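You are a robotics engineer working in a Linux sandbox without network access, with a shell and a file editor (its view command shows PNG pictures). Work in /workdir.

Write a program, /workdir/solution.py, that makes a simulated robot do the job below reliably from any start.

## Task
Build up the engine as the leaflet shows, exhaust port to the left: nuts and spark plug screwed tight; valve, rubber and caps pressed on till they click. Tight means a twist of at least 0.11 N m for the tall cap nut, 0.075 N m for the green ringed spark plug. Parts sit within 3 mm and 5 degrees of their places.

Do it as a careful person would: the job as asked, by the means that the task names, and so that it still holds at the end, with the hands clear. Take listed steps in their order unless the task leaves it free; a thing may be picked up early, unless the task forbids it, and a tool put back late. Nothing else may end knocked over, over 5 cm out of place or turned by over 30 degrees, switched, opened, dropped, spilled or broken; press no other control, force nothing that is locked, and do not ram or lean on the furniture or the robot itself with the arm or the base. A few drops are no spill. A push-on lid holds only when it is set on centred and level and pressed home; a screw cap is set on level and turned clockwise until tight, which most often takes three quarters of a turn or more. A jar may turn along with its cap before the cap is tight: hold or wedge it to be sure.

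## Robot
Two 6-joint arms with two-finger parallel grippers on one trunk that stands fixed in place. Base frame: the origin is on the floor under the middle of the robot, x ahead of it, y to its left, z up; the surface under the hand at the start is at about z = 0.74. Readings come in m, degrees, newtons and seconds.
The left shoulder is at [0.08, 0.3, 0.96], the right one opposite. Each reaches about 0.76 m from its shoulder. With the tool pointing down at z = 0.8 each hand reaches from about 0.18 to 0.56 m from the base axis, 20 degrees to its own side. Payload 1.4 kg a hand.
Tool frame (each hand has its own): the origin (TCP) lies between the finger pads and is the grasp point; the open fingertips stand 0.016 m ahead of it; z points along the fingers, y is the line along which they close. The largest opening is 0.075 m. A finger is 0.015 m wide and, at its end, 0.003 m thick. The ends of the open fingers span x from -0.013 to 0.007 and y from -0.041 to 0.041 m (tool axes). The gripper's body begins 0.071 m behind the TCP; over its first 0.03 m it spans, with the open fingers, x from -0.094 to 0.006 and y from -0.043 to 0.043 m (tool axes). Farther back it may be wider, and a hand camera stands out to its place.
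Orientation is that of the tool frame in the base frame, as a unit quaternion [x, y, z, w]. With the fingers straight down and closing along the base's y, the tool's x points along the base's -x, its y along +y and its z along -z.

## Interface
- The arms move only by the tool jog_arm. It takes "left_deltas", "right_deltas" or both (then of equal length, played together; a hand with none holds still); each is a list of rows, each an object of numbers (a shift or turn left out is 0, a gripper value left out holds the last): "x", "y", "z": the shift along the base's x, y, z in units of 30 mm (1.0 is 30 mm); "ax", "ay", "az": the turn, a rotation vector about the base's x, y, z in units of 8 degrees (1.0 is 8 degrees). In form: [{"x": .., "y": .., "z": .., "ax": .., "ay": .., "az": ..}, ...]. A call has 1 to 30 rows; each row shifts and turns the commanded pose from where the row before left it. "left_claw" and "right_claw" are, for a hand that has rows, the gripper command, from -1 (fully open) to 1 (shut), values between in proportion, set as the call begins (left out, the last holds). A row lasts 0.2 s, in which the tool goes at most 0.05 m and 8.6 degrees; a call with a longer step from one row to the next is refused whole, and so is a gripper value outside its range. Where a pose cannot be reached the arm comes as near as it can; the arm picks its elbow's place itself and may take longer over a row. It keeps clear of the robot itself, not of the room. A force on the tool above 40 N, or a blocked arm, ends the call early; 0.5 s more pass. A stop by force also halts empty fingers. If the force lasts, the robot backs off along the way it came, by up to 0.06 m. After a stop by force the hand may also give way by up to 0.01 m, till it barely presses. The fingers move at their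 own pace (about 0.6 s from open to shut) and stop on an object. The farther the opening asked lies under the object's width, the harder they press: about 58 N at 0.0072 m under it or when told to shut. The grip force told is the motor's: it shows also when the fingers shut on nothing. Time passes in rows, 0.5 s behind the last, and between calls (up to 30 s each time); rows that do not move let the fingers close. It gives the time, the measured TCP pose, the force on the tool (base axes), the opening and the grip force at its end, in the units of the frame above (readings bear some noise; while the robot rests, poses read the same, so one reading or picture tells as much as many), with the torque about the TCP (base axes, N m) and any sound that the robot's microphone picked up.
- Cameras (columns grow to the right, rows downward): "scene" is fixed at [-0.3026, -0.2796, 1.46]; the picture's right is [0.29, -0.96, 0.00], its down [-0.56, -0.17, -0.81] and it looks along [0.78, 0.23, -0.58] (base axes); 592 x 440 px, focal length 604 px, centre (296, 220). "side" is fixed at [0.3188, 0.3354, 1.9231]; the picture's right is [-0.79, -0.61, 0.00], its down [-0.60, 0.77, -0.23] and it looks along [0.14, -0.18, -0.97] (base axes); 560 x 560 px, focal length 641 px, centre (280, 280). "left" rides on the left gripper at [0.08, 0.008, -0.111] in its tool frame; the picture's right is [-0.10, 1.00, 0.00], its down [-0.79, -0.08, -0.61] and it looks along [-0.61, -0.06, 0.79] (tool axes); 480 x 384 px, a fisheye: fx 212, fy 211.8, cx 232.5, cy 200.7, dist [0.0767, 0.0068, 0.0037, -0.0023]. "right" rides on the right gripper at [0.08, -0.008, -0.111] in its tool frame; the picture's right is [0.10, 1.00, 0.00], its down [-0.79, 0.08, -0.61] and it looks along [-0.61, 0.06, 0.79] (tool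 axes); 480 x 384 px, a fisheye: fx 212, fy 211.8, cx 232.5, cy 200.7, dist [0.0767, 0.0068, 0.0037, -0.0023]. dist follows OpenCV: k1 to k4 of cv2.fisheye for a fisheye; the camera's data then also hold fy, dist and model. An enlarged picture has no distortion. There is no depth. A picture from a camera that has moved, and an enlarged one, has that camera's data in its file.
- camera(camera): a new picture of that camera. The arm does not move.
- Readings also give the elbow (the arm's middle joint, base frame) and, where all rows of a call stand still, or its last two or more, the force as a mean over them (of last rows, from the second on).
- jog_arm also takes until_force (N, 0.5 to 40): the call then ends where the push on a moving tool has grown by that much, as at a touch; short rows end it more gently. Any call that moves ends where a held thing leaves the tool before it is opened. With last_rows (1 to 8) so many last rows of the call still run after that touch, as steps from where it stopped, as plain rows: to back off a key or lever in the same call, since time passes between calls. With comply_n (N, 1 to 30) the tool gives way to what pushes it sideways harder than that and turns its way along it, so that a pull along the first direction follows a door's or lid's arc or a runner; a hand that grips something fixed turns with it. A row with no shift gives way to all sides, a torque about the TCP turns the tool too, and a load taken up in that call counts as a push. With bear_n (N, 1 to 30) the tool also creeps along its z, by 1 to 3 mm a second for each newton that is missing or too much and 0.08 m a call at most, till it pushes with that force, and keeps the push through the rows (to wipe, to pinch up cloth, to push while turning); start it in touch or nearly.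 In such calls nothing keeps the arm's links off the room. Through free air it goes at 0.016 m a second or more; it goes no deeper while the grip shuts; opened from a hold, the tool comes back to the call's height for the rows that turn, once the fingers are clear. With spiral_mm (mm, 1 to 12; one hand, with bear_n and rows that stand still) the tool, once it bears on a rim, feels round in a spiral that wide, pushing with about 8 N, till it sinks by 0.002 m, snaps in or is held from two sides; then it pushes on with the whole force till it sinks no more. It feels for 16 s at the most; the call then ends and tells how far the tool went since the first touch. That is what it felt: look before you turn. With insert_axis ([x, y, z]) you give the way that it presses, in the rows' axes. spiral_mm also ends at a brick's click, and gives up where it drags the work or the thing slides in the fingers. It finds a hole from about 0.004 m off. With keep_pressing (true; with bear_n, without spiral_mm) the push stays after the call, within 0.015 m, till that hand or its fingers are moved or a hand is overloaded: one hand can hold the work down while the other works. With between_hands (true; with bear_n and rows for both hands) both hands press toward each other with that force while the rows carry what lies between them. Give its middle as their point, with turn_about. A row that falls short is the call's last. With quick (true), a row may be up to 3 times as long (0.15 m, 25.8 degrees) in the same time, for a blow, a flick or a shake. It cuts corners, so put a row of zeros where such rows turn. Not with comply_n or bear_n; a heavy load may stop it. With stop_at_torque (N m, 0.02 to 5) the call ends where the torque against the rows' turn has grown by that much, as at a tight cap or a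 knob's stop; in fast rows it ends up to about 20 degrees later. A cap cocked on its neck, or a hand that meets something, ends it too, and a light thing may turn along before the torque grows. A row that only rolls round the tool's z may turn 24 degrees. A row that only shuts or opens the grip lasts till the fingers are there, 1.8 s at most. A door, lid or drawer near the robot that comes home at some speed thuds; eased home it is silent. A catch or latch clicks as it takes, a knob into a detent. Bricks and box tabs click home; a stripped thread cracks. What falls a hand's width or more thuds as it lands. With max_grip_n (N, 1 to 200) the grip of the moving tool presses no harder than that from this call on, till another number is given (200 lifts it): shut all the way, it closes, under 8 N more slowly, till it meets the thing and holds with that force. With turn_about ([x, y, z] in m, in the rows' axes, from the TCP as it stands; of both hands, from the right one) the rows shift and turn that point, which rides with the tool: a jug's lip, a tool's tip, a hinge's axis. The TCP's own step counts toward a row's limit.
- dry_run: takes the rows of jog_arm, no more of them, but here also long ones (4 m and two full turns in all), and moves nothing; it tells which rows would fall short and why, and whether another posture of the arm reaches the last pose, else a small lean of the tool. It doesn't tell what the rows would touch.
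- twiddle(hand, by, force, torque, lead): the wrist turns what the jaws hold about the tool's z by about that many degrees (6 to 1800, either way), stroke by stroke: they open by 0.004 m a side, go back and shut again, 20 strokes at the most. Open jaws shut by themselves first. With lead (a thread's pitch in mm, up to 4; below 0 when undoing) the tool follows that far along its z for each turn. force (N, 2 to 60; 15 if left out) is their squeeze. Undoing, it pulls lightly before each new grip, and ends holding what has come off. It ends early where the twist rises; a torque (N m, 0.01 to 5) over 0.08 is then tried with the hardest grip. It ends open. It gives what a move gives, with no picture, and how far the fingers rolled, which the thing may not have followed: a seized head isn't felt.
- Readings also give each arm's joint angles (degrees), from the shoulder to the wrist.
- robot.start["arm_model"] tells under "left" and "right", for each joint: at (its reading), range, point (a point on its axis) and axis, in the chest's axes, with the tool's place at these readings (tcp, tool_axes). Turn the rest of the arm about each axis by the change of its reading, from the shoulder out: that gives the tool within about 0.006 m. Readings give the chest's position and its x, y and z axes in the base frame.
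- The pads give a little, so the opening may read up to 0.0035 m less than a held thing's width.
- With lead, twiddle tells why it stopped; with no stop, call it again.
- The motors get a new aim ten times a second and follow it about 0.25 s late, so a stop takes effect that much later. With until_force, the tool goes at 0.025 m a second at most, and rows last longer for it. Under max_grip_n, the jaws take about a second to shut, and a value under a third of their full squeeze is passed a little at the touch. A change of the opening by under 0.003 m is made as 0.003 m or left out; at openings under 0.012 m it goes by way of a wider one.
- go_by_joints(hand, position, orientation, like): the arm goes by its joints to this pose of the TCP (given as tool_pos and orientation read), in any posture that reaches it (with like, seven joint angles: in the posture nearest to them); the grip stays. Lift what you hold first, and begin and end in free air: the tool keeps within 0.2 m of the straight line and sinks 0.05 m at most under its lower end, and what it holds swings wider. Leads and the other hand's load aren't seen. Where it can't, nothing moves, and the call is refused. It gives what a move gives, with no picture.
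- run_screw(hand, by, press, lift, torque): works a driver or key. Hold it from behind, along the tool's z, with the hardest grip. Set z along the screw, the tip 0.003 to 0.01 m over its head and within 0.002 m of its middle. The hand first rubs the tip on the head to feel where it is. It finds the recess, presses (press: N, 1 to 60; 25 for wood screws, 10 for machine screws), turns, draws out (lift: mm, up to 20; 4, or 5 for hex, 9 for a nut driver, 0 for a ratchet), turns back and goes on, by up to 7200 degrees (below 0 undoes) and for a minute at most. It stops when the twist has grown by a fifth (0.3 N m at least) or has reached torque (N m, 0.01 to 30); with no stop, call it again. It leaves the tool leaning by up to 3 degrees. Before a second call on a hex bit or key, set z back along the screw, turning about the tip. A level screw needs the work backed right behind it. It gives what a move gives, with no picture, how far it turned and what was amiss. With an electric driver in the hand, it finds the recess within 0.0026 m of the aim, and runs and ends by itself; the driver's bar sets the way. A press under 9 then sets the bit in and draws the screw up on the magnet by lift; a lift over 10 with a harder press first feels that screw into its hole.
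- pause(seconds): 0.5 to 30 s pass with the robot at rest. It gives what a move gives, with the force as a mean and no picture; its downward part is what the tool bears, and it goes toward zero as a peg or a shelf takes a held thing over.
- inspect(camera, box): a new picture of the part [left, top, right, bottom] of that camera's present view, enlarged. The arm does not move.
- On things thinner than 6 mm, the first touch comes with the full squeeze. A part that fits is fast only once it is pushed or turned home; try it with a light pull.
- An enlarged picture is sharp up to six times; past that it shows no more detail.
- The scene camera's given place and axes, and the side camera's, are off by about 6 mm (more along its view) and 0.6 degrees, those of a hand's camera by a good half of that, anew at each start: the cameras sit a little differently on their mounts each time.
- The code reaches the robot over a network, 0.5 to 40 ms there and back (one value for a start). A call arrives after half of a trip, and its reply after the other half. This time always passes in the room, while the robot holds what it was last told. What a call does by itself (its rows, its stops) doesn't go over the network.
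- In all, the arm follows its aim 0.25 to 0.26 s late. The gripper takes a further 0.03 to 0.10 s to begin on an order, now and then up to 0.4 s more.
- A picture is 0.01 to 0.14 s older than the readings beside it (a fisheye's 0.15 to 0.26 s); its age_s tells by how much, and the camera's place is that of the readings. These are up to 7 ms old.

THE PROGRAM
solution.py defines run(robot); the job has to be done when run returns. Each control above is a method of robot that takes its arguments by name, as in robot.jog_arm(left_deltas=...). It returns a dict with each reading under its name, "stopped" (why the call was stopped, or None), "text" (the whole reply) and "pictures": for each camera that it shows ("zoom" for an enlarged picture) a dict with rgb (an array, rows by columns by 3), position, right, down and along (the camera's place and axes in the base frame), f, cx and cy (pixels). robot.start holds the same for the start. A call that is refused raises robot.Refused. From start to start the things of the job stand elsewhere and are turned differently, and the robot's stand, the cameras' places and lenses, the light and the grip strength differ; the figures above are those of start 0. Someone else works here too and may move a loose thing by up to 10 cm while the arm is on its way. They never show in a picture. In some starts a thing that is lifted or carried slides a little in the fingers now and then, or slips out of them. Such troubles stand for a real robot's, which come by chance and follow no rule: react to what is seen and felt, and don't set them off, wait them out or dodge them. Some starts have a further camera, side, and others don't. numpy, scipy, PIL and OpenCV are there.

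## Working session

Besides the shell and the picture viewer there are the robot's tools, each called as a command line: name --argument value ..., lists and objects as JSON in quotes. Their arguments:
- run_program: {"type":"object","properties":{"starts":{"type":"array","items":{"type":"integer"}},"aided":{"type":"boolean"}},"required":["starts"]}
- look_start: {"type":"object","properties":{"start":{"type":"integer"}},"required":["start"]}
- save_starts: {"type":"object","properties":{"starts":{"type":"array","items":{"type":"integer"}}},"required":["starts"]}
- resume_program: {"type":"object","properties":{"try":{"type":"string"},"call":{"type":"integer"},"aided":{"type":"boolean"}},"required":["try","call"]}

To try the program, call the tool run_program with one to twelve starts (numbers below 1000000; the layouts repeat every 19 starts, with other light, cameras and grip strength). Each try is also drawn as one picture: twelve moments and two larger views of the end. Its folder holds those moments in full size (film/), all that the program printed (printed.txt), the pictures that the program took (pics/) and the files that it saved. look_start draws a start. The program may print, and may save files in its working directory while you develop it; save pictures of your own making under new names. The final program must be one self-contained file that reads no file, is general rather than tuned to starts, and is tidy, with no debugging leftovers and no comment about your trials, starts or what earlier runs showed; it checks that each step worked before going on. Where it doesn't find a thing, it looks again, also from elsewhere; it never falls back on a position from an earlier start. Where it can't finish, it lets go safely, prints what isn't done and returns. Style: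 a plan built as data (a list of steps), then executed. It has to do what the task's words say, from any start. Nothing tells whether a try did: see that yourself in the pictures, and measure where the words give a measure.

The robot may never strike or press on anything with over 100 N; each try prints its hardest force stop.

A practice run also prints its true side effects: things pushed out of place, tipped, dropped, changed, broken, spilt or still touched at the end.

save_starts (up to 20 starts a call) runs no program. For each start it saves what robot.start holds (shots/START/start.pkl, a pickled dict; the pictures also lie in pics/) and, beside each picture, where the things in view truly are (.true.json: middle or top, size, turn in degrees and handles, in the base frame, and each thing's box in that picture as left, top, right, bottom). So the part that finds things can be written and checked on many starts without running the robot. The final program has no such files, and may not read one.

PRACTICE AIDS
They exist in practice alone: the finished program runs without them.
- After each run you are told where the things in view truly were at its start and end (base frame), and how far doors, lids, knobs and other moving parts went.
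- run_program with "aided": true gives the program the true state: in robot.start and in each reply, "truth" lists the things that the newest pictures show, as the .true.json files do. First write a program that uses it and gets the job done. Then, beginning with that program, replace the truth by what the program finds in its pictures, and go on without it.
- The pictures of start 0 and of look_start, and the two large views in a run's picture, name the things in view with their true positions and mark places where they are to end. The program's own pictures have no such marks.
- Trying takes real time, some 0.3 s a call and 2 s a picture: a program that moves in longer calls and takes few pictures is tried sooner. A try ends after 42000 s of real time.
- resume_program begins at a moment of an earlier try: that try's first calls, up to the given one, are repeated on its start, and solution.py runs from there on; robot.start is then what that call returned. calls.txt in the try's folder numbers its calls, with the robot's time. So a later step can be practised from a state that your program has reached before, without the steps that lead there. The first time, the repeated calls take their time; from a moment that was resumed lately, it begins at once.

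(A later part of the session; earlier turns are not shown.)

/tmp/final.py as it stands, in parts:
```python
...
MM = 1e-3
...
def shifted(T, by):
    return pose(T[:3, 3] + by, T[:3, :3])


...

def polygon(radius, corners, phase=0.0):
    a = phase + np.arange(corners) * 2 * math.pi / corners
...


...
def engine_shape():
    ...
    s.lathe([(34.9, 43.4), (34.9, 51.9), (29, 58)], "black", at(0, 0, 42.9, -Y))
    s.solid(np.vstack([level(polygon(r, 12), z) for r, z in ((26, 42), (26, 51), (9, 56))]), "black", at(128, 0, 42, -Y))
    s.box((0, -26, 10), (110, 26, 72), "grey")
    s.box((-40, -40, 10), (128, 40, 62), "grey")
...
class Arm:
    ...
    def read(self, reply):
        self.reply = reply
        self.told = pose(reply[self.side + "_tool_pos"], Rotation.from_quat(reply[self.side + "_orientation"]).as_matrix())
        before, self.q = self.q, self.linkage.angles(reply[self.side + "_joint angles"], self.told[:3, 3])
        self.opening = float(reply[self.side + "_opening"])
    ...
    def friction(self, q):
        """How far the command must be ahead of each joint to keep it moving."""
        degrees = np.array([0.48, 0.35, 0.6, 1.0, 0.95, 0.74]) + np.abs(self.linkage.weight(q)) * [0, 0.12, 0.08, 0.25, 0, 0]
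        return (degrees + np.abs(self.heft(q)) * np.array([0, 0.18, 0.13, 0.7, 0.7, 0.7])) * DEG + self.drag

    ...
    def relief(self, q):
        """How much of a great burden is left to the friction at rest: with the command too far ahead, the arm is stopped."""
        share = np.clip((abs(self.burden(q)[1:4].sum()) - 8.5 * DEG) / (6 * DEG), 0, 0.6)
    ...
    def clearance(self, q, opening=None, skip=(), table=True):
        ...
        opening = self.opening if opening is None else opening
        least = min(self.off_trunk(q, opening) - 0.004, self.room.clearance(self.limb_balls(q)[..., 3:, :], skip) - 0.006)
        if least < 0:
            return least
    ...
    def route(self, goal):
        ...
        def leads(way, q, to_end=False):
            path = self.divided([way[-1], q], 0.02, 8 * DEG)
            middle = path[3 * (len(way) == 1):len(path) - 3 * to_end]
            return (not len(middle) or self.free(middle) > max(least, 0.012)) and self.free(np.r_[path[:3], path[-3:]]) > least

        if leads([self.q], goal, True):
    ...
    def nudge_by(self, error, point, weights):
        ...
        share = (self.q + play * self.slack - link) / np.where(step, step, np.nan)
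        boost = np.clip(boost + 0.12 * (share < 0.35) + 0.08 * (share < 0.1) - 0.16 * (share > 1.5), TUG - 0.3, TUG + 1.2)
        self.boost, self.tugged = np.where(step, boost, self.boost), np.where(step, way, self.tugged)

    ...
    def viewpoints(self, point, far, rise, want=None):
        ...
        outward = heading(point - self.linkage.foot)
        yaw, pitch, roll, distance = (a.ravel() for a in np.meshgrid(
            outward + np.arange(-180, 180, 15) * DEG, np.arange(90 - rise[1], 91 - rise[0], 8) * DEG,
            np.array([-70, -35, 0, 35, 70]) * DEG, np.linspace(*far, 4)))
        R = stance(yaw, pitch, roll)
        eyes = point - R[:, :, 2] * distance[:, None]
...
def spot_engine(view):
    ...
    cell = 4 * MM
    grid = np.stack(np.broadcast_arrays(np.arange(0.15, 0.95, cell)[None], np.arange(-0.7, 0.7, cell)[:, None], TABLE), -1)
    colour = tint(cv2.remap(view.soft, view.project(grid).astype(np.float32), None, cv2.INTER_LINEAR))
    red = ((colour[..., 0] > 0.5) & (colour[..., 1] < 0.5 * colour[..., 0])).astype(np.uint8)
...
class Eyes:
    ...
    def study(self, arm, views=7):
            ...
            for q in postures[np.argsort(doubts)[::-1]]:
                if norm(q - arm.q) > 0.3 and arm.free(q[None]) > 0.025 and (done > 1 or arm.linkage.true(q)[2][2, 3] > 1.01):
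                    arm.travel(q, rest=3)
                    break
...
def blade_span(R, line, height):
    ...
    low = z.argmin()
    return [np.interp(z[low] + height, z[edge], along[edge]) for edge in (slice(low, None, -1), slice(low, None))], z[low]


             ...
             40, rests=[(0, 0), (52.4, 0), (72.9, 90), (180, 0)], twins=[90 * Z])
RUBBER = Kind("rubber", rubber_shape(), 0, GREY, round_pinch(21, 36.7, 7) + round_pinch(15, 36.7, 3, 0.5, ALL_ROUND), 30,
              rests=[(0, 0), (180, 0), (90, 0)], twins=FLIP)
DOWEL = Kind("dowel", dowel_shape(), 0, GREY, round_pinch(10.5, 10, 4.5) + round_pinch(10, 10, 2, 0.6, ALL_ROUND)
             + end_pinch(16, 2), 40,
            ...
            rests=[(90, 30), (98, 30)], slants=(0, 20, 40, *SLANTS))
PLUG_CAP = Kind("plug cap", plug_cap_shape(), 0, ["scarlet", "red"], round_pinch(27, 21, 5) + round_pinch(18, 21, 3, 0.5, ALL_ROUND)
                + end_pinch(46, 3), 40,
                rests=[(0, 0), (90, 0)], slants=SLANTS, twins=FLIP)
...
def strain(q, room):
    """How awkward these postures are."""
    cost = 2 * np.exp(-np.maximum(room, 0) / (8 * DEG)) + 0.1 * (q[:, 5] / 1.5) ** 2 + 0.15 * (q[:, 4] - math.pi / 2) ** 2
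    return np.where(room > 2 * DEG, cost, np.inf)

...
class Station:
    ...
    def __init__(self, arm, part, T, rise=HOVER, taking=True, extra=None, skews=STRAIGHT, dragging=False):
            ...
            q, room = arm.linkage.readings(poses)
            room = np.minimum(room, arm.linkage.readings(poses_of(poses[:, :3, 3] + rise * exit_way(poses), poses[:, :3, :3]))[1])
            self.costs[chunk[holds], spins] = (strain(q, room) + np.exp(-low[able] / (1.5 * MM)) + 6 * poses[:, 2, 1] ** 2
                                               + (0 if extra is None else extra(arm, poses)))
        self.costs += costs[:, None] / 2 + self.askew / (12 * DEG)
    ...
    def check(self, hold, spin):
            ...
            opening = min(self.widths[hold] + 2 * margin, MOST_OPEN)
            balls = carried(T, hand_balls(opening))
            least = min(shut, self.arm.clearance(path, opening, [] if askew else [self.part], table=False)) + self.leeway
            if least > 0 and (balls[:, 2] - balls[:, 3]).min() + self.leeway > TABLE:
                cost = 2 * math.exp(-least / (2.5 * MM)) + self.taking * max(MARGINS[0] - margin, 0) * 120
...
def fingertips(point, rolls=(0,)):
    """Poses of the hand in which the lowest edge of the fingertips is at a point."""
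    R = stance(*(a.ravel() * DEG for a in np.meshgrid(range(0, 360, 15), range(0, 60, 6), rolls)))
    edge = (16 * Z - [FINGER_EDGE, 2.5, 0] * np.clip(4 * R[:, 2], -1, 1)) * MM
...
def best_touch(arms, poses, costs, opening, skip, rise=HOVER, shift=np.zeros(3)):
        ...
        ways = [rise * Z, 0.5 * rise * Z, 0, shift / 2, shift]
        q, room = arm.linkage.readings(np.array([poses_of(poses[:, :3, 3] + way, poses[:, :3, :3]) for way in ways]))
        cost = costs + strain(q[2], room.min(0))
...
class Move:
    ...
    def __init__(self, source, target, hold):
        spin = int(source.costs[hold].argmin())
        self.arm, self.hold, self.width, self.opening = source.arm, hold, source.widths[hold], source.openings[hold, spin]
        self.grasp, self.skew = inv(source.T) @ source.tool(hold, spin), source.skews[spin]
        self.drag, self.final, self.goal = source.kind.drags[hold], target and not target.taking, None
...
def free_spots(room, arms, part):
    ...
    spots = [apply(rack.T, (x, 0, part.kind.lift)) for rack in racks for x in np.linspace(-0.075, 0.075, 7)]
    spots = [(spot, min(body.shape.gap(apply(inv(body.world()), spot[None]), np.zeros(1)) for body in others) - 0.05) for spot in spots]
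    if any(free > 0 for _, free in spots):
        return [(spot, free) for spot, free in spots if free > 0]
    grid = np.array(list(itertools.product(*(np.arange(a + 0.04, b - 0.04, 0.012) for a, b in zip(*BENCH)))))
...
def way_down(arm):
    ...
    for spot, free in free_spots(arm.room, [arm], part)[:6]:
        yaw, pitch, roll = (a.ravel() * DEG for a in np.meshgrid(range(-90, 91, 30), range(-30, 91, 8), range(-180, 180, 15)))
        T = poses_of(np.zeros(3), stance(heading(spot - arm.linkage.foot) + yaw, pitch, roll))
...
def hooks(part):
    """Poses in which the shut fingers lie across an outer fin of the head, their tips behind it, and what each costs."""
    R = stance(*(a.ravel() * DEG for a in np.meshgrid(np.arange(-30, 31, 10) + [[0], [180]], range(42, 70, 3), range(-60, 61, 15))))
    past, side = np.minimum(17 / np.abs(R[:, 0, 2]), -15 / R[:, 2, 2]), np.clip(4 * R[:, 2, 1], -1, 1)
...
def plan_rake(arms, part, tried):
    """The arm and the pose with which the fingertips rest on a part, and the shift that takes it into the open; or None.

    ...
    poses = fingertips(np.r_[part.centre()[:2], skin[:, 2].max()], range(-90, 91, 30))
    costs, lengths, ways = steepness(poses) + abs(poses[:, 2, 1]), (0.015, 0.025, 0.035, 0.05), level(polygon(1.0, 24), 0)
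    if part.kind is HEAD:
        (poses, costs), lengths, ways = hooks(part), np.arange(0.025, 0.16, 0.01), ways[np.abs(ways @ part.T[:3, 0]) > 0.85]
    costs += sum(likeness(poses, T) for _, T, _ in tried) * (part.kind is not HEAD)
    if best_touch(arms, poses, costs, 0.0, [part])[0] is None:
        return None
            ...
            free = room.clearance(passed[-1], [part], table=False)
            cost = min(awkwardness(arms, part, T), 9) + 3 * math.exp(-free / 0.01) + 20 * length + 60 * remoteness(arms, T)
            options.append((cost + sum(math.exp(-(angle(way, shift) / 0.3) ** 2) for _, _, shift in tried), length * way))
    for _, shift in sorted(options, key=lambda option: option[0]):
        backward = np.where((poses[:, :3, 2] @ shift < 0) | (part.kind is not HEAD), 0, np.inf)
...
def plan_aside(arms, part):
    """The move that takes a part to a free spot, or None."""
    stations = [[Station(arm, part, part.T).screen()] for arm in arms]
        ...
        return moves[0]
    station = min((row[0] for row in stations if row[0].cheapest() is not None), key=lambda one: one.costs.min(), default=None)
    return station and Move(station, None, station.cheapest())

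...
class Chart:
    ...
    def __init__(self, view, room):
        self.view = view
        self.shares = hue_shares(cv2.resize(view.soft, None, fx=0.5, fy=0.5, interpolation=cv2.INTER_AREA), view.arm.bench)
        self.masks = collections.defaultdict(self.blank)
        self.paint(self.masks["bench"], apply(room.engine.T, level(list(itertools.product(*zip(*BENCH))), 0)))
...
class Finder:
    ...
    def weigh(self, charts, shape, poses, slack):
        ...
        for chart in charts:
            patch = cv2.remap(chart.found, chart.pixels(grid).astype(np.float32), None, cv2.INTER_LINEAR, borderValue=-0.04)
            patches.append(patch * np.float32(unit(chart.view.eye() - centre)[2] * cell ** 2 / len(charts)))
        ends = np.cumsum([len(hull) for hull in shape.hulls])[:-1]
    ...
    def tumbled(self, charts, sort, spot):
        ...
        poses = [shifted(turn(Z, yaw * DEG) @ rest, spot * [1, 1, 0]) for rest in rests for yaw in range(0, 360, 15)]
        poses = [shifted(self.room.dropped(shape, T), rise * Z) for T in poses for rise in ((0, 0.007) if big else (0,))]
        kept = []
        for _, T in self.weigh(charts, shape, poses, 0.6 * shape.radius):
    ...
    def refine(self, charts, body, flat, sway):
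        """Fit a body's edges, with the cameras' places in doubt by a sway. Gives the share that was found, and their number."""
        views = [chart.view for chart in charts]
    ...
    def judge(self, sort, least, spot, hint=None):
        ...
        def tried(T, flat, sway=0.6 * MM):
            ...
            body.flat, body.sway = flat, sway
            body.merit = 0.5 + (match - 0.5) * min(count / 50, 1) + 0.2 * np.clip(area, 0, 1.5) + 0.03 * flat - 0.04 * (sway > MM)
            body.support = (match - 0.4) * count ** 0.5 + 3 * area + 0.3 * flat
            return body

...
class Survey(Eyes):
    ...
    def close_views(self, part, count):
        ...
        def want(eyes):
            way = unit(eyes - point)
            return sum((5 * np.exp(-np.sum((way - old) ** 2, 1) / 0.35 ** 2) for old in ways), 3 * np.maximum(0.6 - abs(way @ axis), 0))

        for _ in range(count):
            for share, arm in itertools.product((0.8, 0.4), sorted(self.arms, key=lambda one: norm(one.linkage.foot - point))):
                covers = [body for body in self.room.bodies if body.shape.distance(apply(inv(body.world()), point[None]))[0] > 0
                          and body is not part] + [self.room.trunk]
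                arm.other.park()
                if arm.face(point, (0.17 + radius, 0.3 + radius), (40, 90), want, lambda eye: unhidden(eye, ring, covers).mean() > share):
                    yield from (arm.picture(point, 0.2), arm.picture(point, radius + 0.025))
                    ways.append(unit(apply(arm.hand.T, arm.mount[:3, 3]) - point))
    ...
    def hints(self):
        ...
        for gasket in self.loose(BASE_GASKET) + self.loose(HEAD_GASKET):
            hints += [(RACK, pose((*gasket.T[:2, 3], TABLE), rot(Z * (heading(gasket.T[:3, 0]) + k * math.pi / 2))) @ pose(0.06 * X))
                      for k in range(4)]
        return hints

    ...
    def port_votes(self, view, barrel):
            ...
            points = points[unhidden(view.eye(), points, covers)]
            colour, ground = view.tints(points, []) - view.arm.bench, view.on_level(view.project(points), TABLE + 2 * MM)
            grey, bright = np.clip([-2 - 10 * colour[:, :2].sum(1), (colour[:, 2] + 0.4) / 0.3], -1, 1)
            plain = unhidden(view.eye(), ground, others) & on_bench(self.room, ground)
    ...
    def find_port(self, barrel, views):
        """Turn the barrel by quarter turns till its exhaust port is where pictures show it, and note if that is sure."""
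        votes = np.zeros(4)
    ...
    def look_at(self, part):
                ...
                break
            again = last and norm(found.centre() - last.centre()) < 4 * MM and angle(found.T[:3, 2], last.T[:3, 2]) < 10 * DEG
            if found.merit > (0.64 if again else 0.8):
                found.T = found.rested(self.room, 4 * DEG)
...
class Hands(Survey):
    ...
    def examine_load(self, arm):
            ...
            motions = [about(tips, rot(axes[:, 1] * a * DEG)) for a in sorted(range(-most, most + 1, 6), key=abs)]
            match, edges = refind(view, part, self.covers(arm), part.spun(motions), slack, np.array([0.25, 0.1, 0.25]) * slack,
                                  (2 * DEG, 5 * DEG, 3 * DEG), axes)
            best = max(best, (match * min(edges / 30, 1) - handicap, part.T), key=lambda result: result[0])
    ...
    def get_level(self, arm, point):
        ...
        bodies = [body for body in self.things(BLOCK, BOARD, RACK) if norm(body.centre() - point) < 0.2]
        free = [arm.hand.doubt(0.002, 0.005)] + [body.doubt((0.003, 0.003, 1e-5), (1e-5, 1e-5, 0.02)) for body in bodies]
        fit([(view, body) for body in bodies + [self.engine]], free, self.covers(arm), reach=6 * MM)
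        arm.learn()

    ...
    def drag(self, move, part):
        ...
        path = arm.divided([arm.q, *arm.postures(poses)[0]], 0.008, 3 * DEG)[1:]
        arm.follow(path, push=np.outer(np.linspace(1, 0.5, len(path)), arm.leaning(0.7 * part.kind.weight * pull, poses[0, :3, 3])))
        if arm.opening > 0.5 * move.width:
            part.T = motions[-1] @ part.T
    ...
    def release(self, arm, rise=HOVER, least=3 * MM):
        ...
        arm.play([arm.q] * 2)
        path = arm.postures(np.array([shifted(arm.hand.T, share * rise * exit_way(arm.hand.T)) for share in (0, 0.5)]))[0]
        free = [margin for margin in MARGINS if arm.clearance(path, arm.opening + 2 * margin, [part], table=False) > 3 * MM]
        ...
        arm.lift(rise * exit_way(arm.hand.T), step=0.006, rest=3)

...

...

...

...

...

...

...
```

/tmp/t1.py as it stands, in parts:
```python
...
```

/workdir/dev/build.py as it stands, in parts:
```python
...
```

```bash
cd /workdir; cp -r src bak/src_083; cat > /tmp/e3.py <<'EOF'
import sys,glob;sys.path.insert(0,'/workdir/dev')
files={f:open(f).read() for f in glob.glob('/workdir/src/*.py')}
def s(a,b):
    hit=[f for f in files if a in files[f]]
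    assert len(hit)==1 and files[hit[0]].count(a)==1,(a,hit)
    files[hit[0]]=files[hit[0]].replace(a,b)
s('''    return pose(T[:3, 3] + by, T[:3, :3])
''','''    """A pose, or many, moved by a shift."""
    moved = np.array(T, float)
    moved[..., :3, 3] += by
    return moved
''')
s('''def polygon(radius''','''def every(*ranges):
    """Every way to pick a value from each range, as one row for each range."""
    return np.array([values.ravel() for values in np.meshgrid(*ranges)])


def polygon(radius''')
s('''    s.solid(np.vstack([level(polygon(r, 12), z) for r, z in ((26, 42), (26, 51), (9, 56))]), "black", at(128, 0, 42, -Y))
''','''    cover = np.vstack([level(polygon(r, 12), z) for r, z in ((26, 42), (26, 51), (9, 56))])
    s.solid(cover, "black", at(128, 0, 42, -Y))
''')
s('''        self.told = pose(reply[self.side + "_tool_pos"], Rotation.from_quat(reply[self.side + "_orientation"]).as_matrix())
''','''        axes = Rotation.from_quat(reply[self.side + "_orientation"]).as_matrix()
        self.told = pose(reply[self.side + "_tool_pos"], axes)
''')
s('''        degrees = np.array([0.48, 0.35, 0.6, 1.0, 0.95, 0.74]) + np.abs(self.linkage.weight(q)) * [0, 0.12, 0.08, 0.25, 0, 0]
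''','''        degrees = [0.48, 0.35, 0.6, 1.0, 0.95, 0.74] + np.abs(self.linkage.weight(q)) * [0, 0.12, 0.08, 0.25, 0, 0]
''')
s('''"""How much of a great burden is left to the friction at rest: with the command too far ahead, the arm is stopped."""''',
  '''"""How much of a great burden is left to the friction at rest: a command too far ahead stops the arm."""''')
s('''        least = min(self.off_trunk(q, opening) - 0.004, self.room.clearance(self.limb_balls(q)[..., 3:, :], skip) - 0.006)
''','''        limbs = self.limb_balls(q)[..., 3:, :]
        least = min(self.off_trunk(q, opening) - 0.004, self.room.clearance(limbs, skip) - 0.006)
''')
s('''            middle = path[3 * (len(way) == 1):len(path) - 3 * to_end]
            return (not len(middle) or self.free(middle) > max(least, 0.012)) and self.free(np.r_[path[:3], path[-3:]]) > least
''','''            middle, ends = path[3 * (len(way) == 1):len(path) - 3 * to_end], np.r_[path[:3], path[-3:]]
            return (not len(middle) or self.free(middle) > max(least, 0.012)) and self.free(ends) > least
''')
s('''        boost = np.clip(boost + 0.12 * (share < 0.35) + 0.08 * (share < 0.1) - 0.16 * (share > 1.5), TUG - 0.3, TUG + 1.2)
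''','''        change = 0.12 * (share < 0.35) + 0.08 * (share < 0.1) - 0.16 * (share > 1.5)
        boost = np.clip(boost + change, TUG - 0.3, TUG + 1.2)
''')
s('''        yaw, pitch, roll, distance = (a.ravel() for a in np.meshgrid(
            outward + np.arange(-180, 180, 15) * DEG, np.arange(90 - rise[1], 91 - rise[0], 8) * DEG,
            np.array([-70, -35, 0, 35, 70]) * DEG, np.linspace(*far, 4)))
''','''        yaw, pitch, roll, distance = every(
            outward + np.arange(-180, 180, 15) * DEG, np.arange(90 - rise[1], 91 - rise[0], 8) * DEG,
            np.array([-70, -35, 0, 35, 70]) * DEG, np.linspace(*far, 4))
''')
s('''    grid = np.stack(np.broadcast_arrays(np.arange(0.15, 0.95, cell)[None], np.arange(-0.7, 0.7, cell)[:, None], TABLE), -1)
''','''    xs, ys = np.arange(0.15, 0.95, cell), np.arange(-0.7, 0.7, cell)
    grid = np.stack(np.broadcast_arrays(xs[None], ys[:, None], TABLE), -1)
''')
s('''                if norm(q - arm.q) > 0.3 and arm.free(q[None]) > 0.025 and (done > 1 or arm.linkage.true(q)[2][2, 3] > 1.01):
''','''                high_enough = done > 1 or arm.linkage.true(q)[2][2, 3] > 1.01
                if norm(q - arm.q) > 0.3 and high_enough and arm.free(q[None]) > 0.025:
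''')
s('''    return [np.interp(z[low] + height, z[edge], along[edge]) for edge in (slice(low, None, -1), slice(low, None))], z[low]
''','''    edges = slice(low, None, -1), slice(low, None)
    return [np.interp(z[low] + height, z[edge], along[edge]) for edge in edges], z[low]
''')
s('''RUBBER = Kind("rubber", rubber_shape(), 0, GREY, round_pinch(21, 36.7, 7) + round_pinch(15, 36.7, 3, 0.5, ALL_ROUND), 30,
''','''RUBBER = Kind("rubber", rubber_shape(), 0, GREY,
              round_pinch(21, 36.7, 7) + round_pinch(15, 36.7, 3, 0.5, ALL_ROUND), 30,
''')
s('''["scarlet", "red"], round_pinch(27, 21, 5) + round_pinch(18, 21, 3, 0.5, ALL_ROUND)
                + end_pinch(46, 3), 40,''','''["scarlet", "red"],
                round_pinch(27, 21, 5) + round_pinch(18, 21, 3, 0.5, ALL_ROUND) + end_pinch(46, 3), 40,''')
s('''    cost = 2 * np.exp(-np.maximum(room, 0) / (8 * DEG)) + 0.1 * (q[:, 5] / 1.5) ** 2 + 0.15 * (q[:, 4] - math.pi / 2) ** 2
    return np.where(room > 2 * DEG, cost, np.inf)''','''    wrist = 0.1 * (q[:, 5] / 1.5) ** 2 + 0.15 * (q[:, 4] - math.pi / 2) ** 2
    return np.where(room > 2 * DEG, 2 * np.exp(-np.maximum(room, 0) / (8 * DEG)) + wrist, np.inf)''')
s('''arm.linkage.readings(poses_of(poses[:, :3, 3] + rise * exit_way(poses), poses[:, :3, :3]))[1])
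            self.costs[chunk[holds], spins] = (strain(q, room) + np.exp(-low[able] / (1.5 * MM)) + 6 * poses[:, 2, 1] ** 2
                                               + (0 if extra is None else extra(arm, poses)))''',
'''arm.linkage.readings(shifted(poses, rise * exit_way(poses)))[1])
            cost = strain(q, room) + np.exp(-low[able] / (1.5 * MM)) + 6 * poses[:, 2, 1] ** 2
            self.costs[chunk[holds], spins] = cost + (0 if extra is None else extra(arm, poses))''')
s('''            balls = carried(T, hand_balls(opening))
            least = min(shut, self.arm.clearance(path, opening, [] if askew else [self.part], table=False)) + self.leeway
''','''            balls, skip = carried(T, hand_balls(opening)), [] if askew else [self.part]
            least = min(shut, self.arm.clearance(path, opening, skip, table=False)) + self.leeway
''')
s('''        self.arm, self.hold, self.width, self.opening = source.arm, hold, source.widths[hold], source.openings[hold, spin]
''','''        self.arm, self.hold = source.arm, hold
        self.width, self.opening = source.widths[hold], source.openings[hold, spin]
''')
s('''    spots = [(spot, min(body.shape.gap(apply(inv(body.world()), spot[None]), np.zeros(1)) for body in others) - 0.05) for spot in spots]
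''','''    spots = [(spot, min(body.shape.gap(apply(inv(body.world()), spot[None]), np.zeros(1)) for body in others) - 0.05)
             for spot in spots]
''')
s('''(a.ravel() * DEG for a in np.meshgrid(range(-90, 91, 30), range(-30, 91, 8), range(-180, 180, 15)))''',
  '''every(range(-90, 91, 30), range(-30, 91, 8), range(-180, 180, 15)) * DEG''')
s('''*(a.ravel() * DEG for a in np.meshgrid(range(0, 360, 15), range(0, 60, 6), rolls)))''','''*every(range(0, 360, 15), range(0, 60, 6), rolls) * DEG)''')
s('''*(a.ravel() * DEG for a in np.meshgrid(np.arange(-30, 31, 10) + [[0], [180]], range(42, 70, 3), range(-60, 61, 15))))''',
  '''*every(np.arange(-30, 31, 10) + [[0], [180]], range(42, 70, 3), range(-60, 61, 15)) * DEG)''')
s('''np.array([poses_of(poses[:, :3, 3] + way, poses[:, :3, :3]) for way in ways])''','''np.array([shifted(poses, way) for way in ways])''')
s('''"""Poses in which the shut fingers lie across an outer fin of the head, their tips behind it, and what each costs."""''',
  '''"""Poses in which the shut fingers lie across an outer fin of the head, their tips behind it, and their costs."""''')
s('''"""The arm and the pose with which the fingertips rest on a part, and the shift that takes it into the open; or None.''',
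  '''"""The arm and the pose that rest the fingertips on a part, and the shift that takes it into the open; or None.''')
s('''    costs, lengths, ways = steepness(poses) + abs(poses[:, 2, 1]), (0.015, 0.025, 0.035, 0.05), level(polygon(1.0, 24), 0)
    if part.kind is HEAD:
        (poses, costs), lengths, ways = hooks(part), np.arange(0.025, 0.16, 0.01), ways[np.abs(ways @ part.T[:3, 0]) > 0.85]
    costs += sum(likeness(poses, T) for _, T, _ in tried) * (part.kind is not HEAD)
''','''    costs = steepness(poses) + abs(poses[:, 2, 1]) + sum(likeness(poses, T) for _, T, _ in tried)
    lengths, ways = (0.015, 0.025, 0.035, 0.05), level(polygon(1.0, 24), 0)
    if part.kind is HEAD:
        poses, costs = hooks(part)
        lengths, ways = np.arange(0.025, 0.16, 0.01), ways[np.abs(ways @ part.T[:3, 0]) > 0.85]
''')
s('''            cost = min(awkwardness(arms, part, T), 9) + 3 * math.exp(-free / 0.01) + 20 * length + 60 * remoteness(arms, T)
            options.append((cost + sum(math.exp(-(angle(way, shift) / 0.3) ** 2) for _, _, shift in tried), length * way))
''','''            cost = min(awkwardness(arms, part, T), 9) + 3 * math.exp(-free / 0.01) + 60 * remoteness(arms, T)
            cost += sum(math.exp(-(angle(way, shift) / 0.3) ** 2) for _, _, shift in tried)
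            options.append((cost + 20 * length, length * way))
''')
s('''    station = min((row[0] for row in stations if row[0].cheapest() is not None), key=lambda one: one.costs.min(), default=None)
''','''    able = [row[0] for row in stations if row[0].cheapest() is not None]
    station = min(able, key=lambda one: one.costs.min(), default=None)
''')
s('''"""The move that takes a part to a free spot, or None."""''','''"""The move that takes a part to a free spot, else one that just takes it up; or None."""''')
s('''        self.shares = hue_shares(cv2.resize(view.soft, None, fx=0.5, fy=0.5, interpolation=cv2.INTER_AREA), view.arm.bench)
''','''        small = cv2.resize(view.soft, None, fx=0.5, fy=0.5, interpolation=cv2.INTER_AREA)
        self.shares = hue_shares(small, view.arm.bench)
''')
s('''            patch = cv2.remap(chart.found, chart.pixels(grid).astype(np.float32), None, cv2.INTER_LINEAR, borderValue=-0.04)
''','''            patch = cv2.remap(chart.found, np.float32(chart.pixels(grid)), None, cv2.INTER_LINEAR, borderValue=-0.04)
''')
s('''        poses = [shifted(self.room.dropped(shape, T), rise * Z) for T in poses for rise in ((0, 0.007) if big else (0,))]
''','''        rises = (0, 0.007) if big else (0,)
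        poses = [shifted(self.room.dropped(shape, T), rise * Z) for T in poses for rise in rises]
''')
s('''"""Fit a body's edges, with the cameras' places in doubt by a sway. Gives the share that was found, and their number."""''',
  '''"""Fit a body's edges, with the cameras' places in doubt by a sway. Gives their match and their number."""''')
s('''            body.merit = 0.5 + (match - 0.5) * min(count / 50, 1) + 0.2 * np.clip(area, 0, 1.5) + 0.03 * flat - 0.04 * (sway > MM)
''','''            body.merit = 0.5 + (match - 0.5) * min(count / 50, 1) + 0.2 * np.clip(area, 0, 1.5)
            body.merit += 0.03 * flat - 0.04 * (sway > MM)
''')
s('''            return sum((5 * np.exp(-np.sum((way - old) ** 2, 1) / 0.35 ** 2) for old in ways), 3 * np.maximum(0.6 - abs(way @ axis), 0))
''','''            side_on = 3 * np.maximum(0.6 - abs(way @ axis), 0)
            return sum((5 * np.exp(-np.sum((way - old) ** 2, 1) / 0.35 ** 2) for old in ways), side_on)
''')
s('''        for _ in range(count):
            for share, arm in itertools.product((0.8, 0.4), sorted(self.arms, key=lambda one: norm(one.linkage.foot - point))):
                covers = [body for body in self.room.bodies if body.shape.distance(apply(inv(body.world()), point[None]))[0] > 0
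                          and body is not part] + [self.room.trunk]
                arm.other.park()
                if arm.face(point, (0.17 + radius, 0.3 + radius), (40, 90), want, lambda eye: unhidden(eye, ring, covers).mean() > share):
''','''        def sees(share, eye):
            covers = [body for body in self.room.bodies + [self.room.trunk]
                      if body is not part and body.shape.distance(apply(inv(body.world()), point[None]))[0] > 0]
            return unhidden(eye, ring, covers).mean() > share

        nearest = self.nearest_arm(point)
        for _ in range(count):
            for share, arm in itertools.product((0.8, 0.4), (nearest, nearest.other)):
                arm.other.park()
                if arm.face(point, (0.17 + radius, 0.3 + radius), (40, 90), want, functools.partial(sees, share)):
''')
s('''            hints += [(RACK, pose((*gasket.T[:2, 3], TABLE), rot(Z * (heading(gasket.T[:3, 0]) + k * math.pi / 2))) @ pose(0.06 * X))
                      for k in range(4)]
''','''            under = pose((*gasket.T[:2, 3], TABLE), rot(Z * heading(gasket.T[:3, 0])))
            hints += [(RACK, T @ pose(0.06 * X)) for T in under @ QUARTER_TURNS]
''')
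s('''            colour, ground = view.tints(points, []) - view.arm.bench, view.on_level(view.project(points), TABLE + 2 * MM)
''','''            colour = view.tints(points, []) - view.arm.bench
            ground = view.on_level(view.project(points), TABLE + 2 * MM)
''')
s('''"""Turn the barrel by quarter turns till its exhaust port is where pictures show it, and note if that is sure."""''',
  '''"""Turn the barrel by quarters till its exhaust port is where pictures show it, and note if that is sure."""''')
s('''            again = last and norm(found.centre() - last.centre()) < 4 * MM and angle(found.T[:3, 2], last.T[:3, 2]) < 10 * DEG
''','''            again = (last and norm(found.centre() - last.centre()) < 4 * MM
                     and angle(found.T[:3, 2], last.T[:3, 2]) < 10 * DEG)
''')
s('''            match, edges = refind(view, part, self.covers(arm), part.spun(motions), slack, np.array([0.25, 0.1, 0.25]) * slack,
                                  (2 * DEG, 5 * DEG, 3 * DEG), axes)''','''            match, edges = refind(view, part, self.covers(arm), part.spun(motions), slack,
                                  np.array([0.25, 0.1, 0.25]) * slack, (2 * DEG, 5 * DEG, 3 * DEG), axes)''')
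s('''        free = [arm.hand.doubt(0.002, 0.005)] + [body.doubt((0.003, 0.003, 1e-5), (1e-5, 1e-5, 0.02)) for body in bodies]
''','''        free = [arm.hand.doubt(0.002, 0.005)]
        free += [body.doubt((0.003, 0.003, 1e-5), (1e-5, 1e-5, 0.02)) for body in bodies]
''')
s('''        arm.follow(path, push=np.outer(np.linspace(1, 0.5, len(path)), arm.leaning(0.7 * part.kind.weight * pull, poses[0, :3, 3])))
''','''        lead = arm.leaning(0.7 * part.kind.weight * pull, poses[0, :3, 3])
        arm.follow(path, push=np.outer(np.linspace(1, 0.5, len(path)), lead))
''')
s('''        path = arm.postures(np.array([shifted(arm.hand.T, share * rise * exit_way(arm.hand.T)) for share in (0, 0.5)]))[0]
        free = [margin for margin in MARGINS if arm.clearance(path, arm.opening + 2 * margin, [part], table=False) > 3 * MM]
''','''        shift = rise * exit_way(arm.hand.T)
        path = arm.postures(np.array([arm.hand.T, shifted(arm.hand.T, shift / 2)]))[0]
        free = [wide for wide in MARGINS if arm.clearance(path, arm.opening + 2 * wide, [part], table=False) > 3 * MM]
''')
s('''        arm.lift(rise * exit_way(arm.hand.T), step=0.006, rest=3)''','''        arm.lift(shift, step=0.006, rest=3)''')
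s('''            results.append((np.mean([m if edges > 20 else 0.5 for m, edges in matches]) - 0.015 * bool(results), part.world()))
''','''            match = np.mean([share if edges > 20 else 0.5 for share, edges in matches])
            results.append((match - 0.015 * bool(results), part.world()))
''')
s('''"""The arm and the hand poses of a long clockwise stroke on a seated part, unlike those that have been tried on it."""''',
  '''"""The arm and the hand poses of a long clockwise stroke on a seated part, unlike those already tried."""''')
s('''arm.linkage.readings(poses_of(poses[:, :3, 3] + (thread.rise + 8) * MM * Z, poses[:, :3, :3]))[1])
            gaps = np.array([arm.clearance(one[None], thread.opening, [part]) if r > 0 else -1 for one, r in zip(q, room)])
''','''arm.linkage.readings(shifted(poses, (thread.rise + 8) * MM * Z))[1])
            gaps = np.array([arm.clearance(one[None], thread.opening, [part]) if left > 0 else -1
                             for one, left in zip(q, room)])
''')
s('''poses_of(poses[:, :3, 3] + thread.rise * MM * Z, poses[:, :3, :3])''','''shifted(poses, thread.rise * MM * Z)''')
s('''poses_of(poses[:, :3, 3] + height * Z, poses[:, :3, :3])''','''shifted(poses, height * Z)''')
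s('''poses_of(poses[:, :3, 3] + HOVER * exit_way(poses), poses[:, :3, :3])''','''shifted(poses, HOVER * exit_way(poses))''')
s('''"""Turn a part that stands on its thread till it sinks no more and the fingers slip. Tells whether it is tight."""''',
  '''"""Turn a part on its thread till it sinks no more and the fingers slip. Tells whether it is tight."""''')
s('''                cost += np.minimum(((np.arccos(-poses[:, 2, 2]) - 36 * DEG) / (25 * DEG)) ** 2 + (poses[:, 2, 0] > 0), 1.5)
                cost += sum(0.4 * (arm.linkage.readings(about(point, rot(-Z * a)) @ poses)[1] < 3 * DEG) for a in (0.7, 1.5))
''','''                lean = np.arccos(-poses[:, 2, 2])
                cost += np.minimum(((lean - 36 * DEG) / (25 * DEG)) ** 2 + (poses[:, 2, 0] > 0), 1.5)
                for turn_by in (0.7, 1.5):
                    cost += 0.4 * (arm.linkage.readings(about(point, rot(-Z * turn_by)) @ poses)[1] < 3 * DEG)
''')
s('''"""A loose part that keeps the hands from another, and the move that takes it aside; else that other and None."""''',
  '''"""A loose part that keeps the hands from this one, and the move that takes it aside; else this one and None."""'''.replace('and the move that takes it aside; else this one and None','and a move to take it aside; else this one and None'))
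s('''        able = [left > 3 * DEG and arm.clearance(q[None], arm.opening + 0.008, [part]) > 2 * MM for q, left in zip(path, room)]
''','''        able = [left > 3 * DEG and arm.clearance(q[None], arm.opening + 0.008, [part]) > 2 * MM
                for q, left in zip(path, room)]
''')
s('''            across = self.engine.T[:3, :3] @ unit(X - Y)
            poses += [about(poses[1][:3, 3], rot(across * way * 7 * DEG)) @ self.seat(step, spin, 5.5) for way in (1, -1)]
''','''            tilts = [rot(self.engine.T[:3, :3] @ unit(X - Y) * way * 7 * DEG) for way in (1, -1)]
            poses += [about(poses[1][:3, 3], tilt) @ self.seat(step, spin, 5.5) for tilt in tilts]
''')
s('''"""Push a hanging part down and towards its place, with a finger on each side of the stud where it is highest."""''',
  '''"""Push a hanging part down and towards its place, with the fingers astride the stud where it is highest."""''')
s('''        spot = max((spot for spot in spots if norm(spot[:2]) < part.shape.radius), key=lambda spot: apply(part.world(), spot)[2])
''','''        spots = [spot for spot in spots if norm(spot[:2]) < part.shape.radius]
        spot = max(spots, key=lambda spot: apply(part.world(), spot)[2])
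''')
s('''        arm = self.touch(part, spot, STRADDLE if part.kind is not DOWEL else 0.008, lambda poses: 2 * (poses[:, :3, 1] @ out) ** 2)
''','''        opening = 0.008 if part.kind is DOWEL else STRADDLE
        arm = self.touch(part, spot, opening, lambda poses: 2 * (poses[:, :3, 1] @ out) ** 2)
''')
s('''        return all(self.persist("getting ready", stage, 3) for stage in (self.raise_hands, self.get_bearings, self.look_round))
''','''        stages = self.raise_hands, self.get_bearings, self.look_round
        return all(self.persist("getting ready", stage, 3) for stage in stages)
''')
s('''    def start(self, step, arm, spin):''','''    def start(self, step, arm, _spin):''')
s("count * 7.5, G6(self.seat(step, spin), part.world()))","count * 7.5, G6(self.seat(step, _spin), part.world()))")
for f,t in files.items(): open(f,'w').write(t)
EOF
python3 /tmp/e3.py; cd dev; python3 final.py /tmp/final.py; awk 'length>120{print FNR": "$0}' /tmp/final.py; python3 /tmp/t2.py; python3 /tmp/t1.py; cat par.sh; head -30 t62.py
```

```text
unused in start {'_spin'}
3742 lines; over 120: 0 over 130: 0 max 120
[[-0.16 -0.3  -0.94  0.1 ]
 [-0.46 -0.82  0.34 -0.06]
 [-0.87  0.48 -0.    0.01]
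 [ 0.    0.    0.    1.  ]] [ 0.38 -0.09  0.74]
True 0 inf askew 4.830226126290743 ('left', 24.0, array([ 35.11, -35.6 ,   0.  ]))
True 2 inf askew 4.830226126290743 ('left', 29.99999999999999, array([ 35.11, -35.6 ,   0.  ]))
False 0 inf askew 5.215714715783802 ('left', 24.0, array([ 35.11, -35.6 ,   0.  ]))
False 2 inf askew 5.215714715783802 ('left', 29.99999999999999, array([ 35.11, -35.6 ,   0.  ]))
[('line_up', 762), ('line_up', 765), ('line_up', 768), ('line_up', 771), ('locate', 777), ('orient', 777), ('orient', 781), ('look_at', 783), ('moves', 789), ('get_level', 792), ('examine', 793), ('examine', 795)]
778 lock left [0.84] [-0.61 -1.16  0.01  0.32  0.06 -0.12]
779 locate head gasket [0.5  0.45 0.47 0.42 0.51 0.43 0.36 0.46 0.98 0.37 0.51 0.38 0.36 0.34 0.4 ] [ -1.04  -1.36  14.48  15.28 -15.18   0.33]
True
0.02476180316149068 21.534827316862
1.6693749007944803 [('right', 'hold 8 lean 24', 'skew 0', 33, ([0.0, 0.0, 0.16], 1.0))]
# par.sh script.py [layouts]: runs on two cores
s=$1;shift;L=${@:-0 1 2 3 4 5 6 7 8 9 10 11 12 13 14 15 16 17 18}
echo $L | tr ' ' '\n' | xargs -P 2 -n 1 python3 $s > /tmp/par.out 2>/tmp/par.err; sort -n /tmp/par.out | cut -c1-${W:-400}; tail -5 /tmp/par.err | cut -c1-200
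exec(open('t30.py').read())
import time
np.set_printoptions(precision=2,suppress=True,linewidth=200)
ONLY=os.environ.get('ONLY')
def feas(n):
    e=got(n);e.__class__=Job;out=[];t0=time.time();e.tips=None;e.tried=[];e.strokes=[];e.room.trunk=Room().trunk
    for a in e.arms: a.home=np.r_[math.copysign(45*DEG,a.linkage.foot[1]),FOLDED[1:]];a.q=a.home;a.load=None
    for b in e.room.bodies:
        if isinstance(b,Part): b.shunned=0.
    for s in PLAN:
        parts=e.loose(s.kind)
        if not parts or s.bearer and not e.things(s.bearer): out.append(s.kind.name+':absent');continue
        best=([],np.inf,parts[0])
        if not ONLY or s.kind.name in ONLY.split(','):
            for p in parts:
                m,c=e.moves(s,p)
                if c<best[1]: best=m,c,p
                if c<4: break
            m,c,p=best
            if c>8 or len(m)>2 or ONLY or any(norm(rotvec(x.skew[:3,:3]))>.01 for x in m):
                r=min(norm((p.centre()-a.linkage.foot)[:2]) for a in e.arms)
                out.append(f"{s.kind.name}:{''.join(x.arm.side[0] for x in m)}/{c:.0f}"+(f"[r{r:.2f} x{p.centre()[0]:.2f} e{tuple(int(x) for x in apply(inv(e.engine.T),p.centre())*1000)} t{angle(p.T[:3,2],Z)/DEG:.0f}]" if not m else f'~{norm(rotvec(m[0].skew[:3,:3]))/DEG:.0f}'))
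        p=best[2];p.T=e.seat(s);p.fitted=True
        if s.finish=='screw' and (not ONLY or s.kind.name in ONLY.split(',')):
            try:
                a,P=e.stroke(p,e.seat(s),THREADS[s.kind])
                if len(P)<17: out.append(f"stroke{len(P)*7.5-7.5}")
            except Trouble: out.append('NOSTROKE '+s.kind.name)
    print(n,'%.0fs'%(time.time()-t0),' '.join(out),flush=True)
for n in map(int,sys.argv[1:]): feas(n)
```

```bash
cd /workdir; cp -r src bak/src_084
rm -rf runs/081_start*/pics; cd dev; ONLY="nut,head,barrel" bash par.sh t62.py 1 6; python3 build.py harness.py main.py; df -h /workdir | tail -1
```

```text
1 22s barrel:r/0~0 head:l/0~0 nut:rr/5~0 nut:ll/6~0 nut:rr/11~15 nut:absent
6 15s barrel:rr/4~0 head:/inf[r0.74 x0.76 e(-326, 43, 16) t0] nut:r/1~0 nut:r/1~0 nut:r/1~0 nut:rr/6~0
undefined SNAP in restore
unused __getattr__
unused pack
/dev/vda        252G   17G   66G  20% /
```

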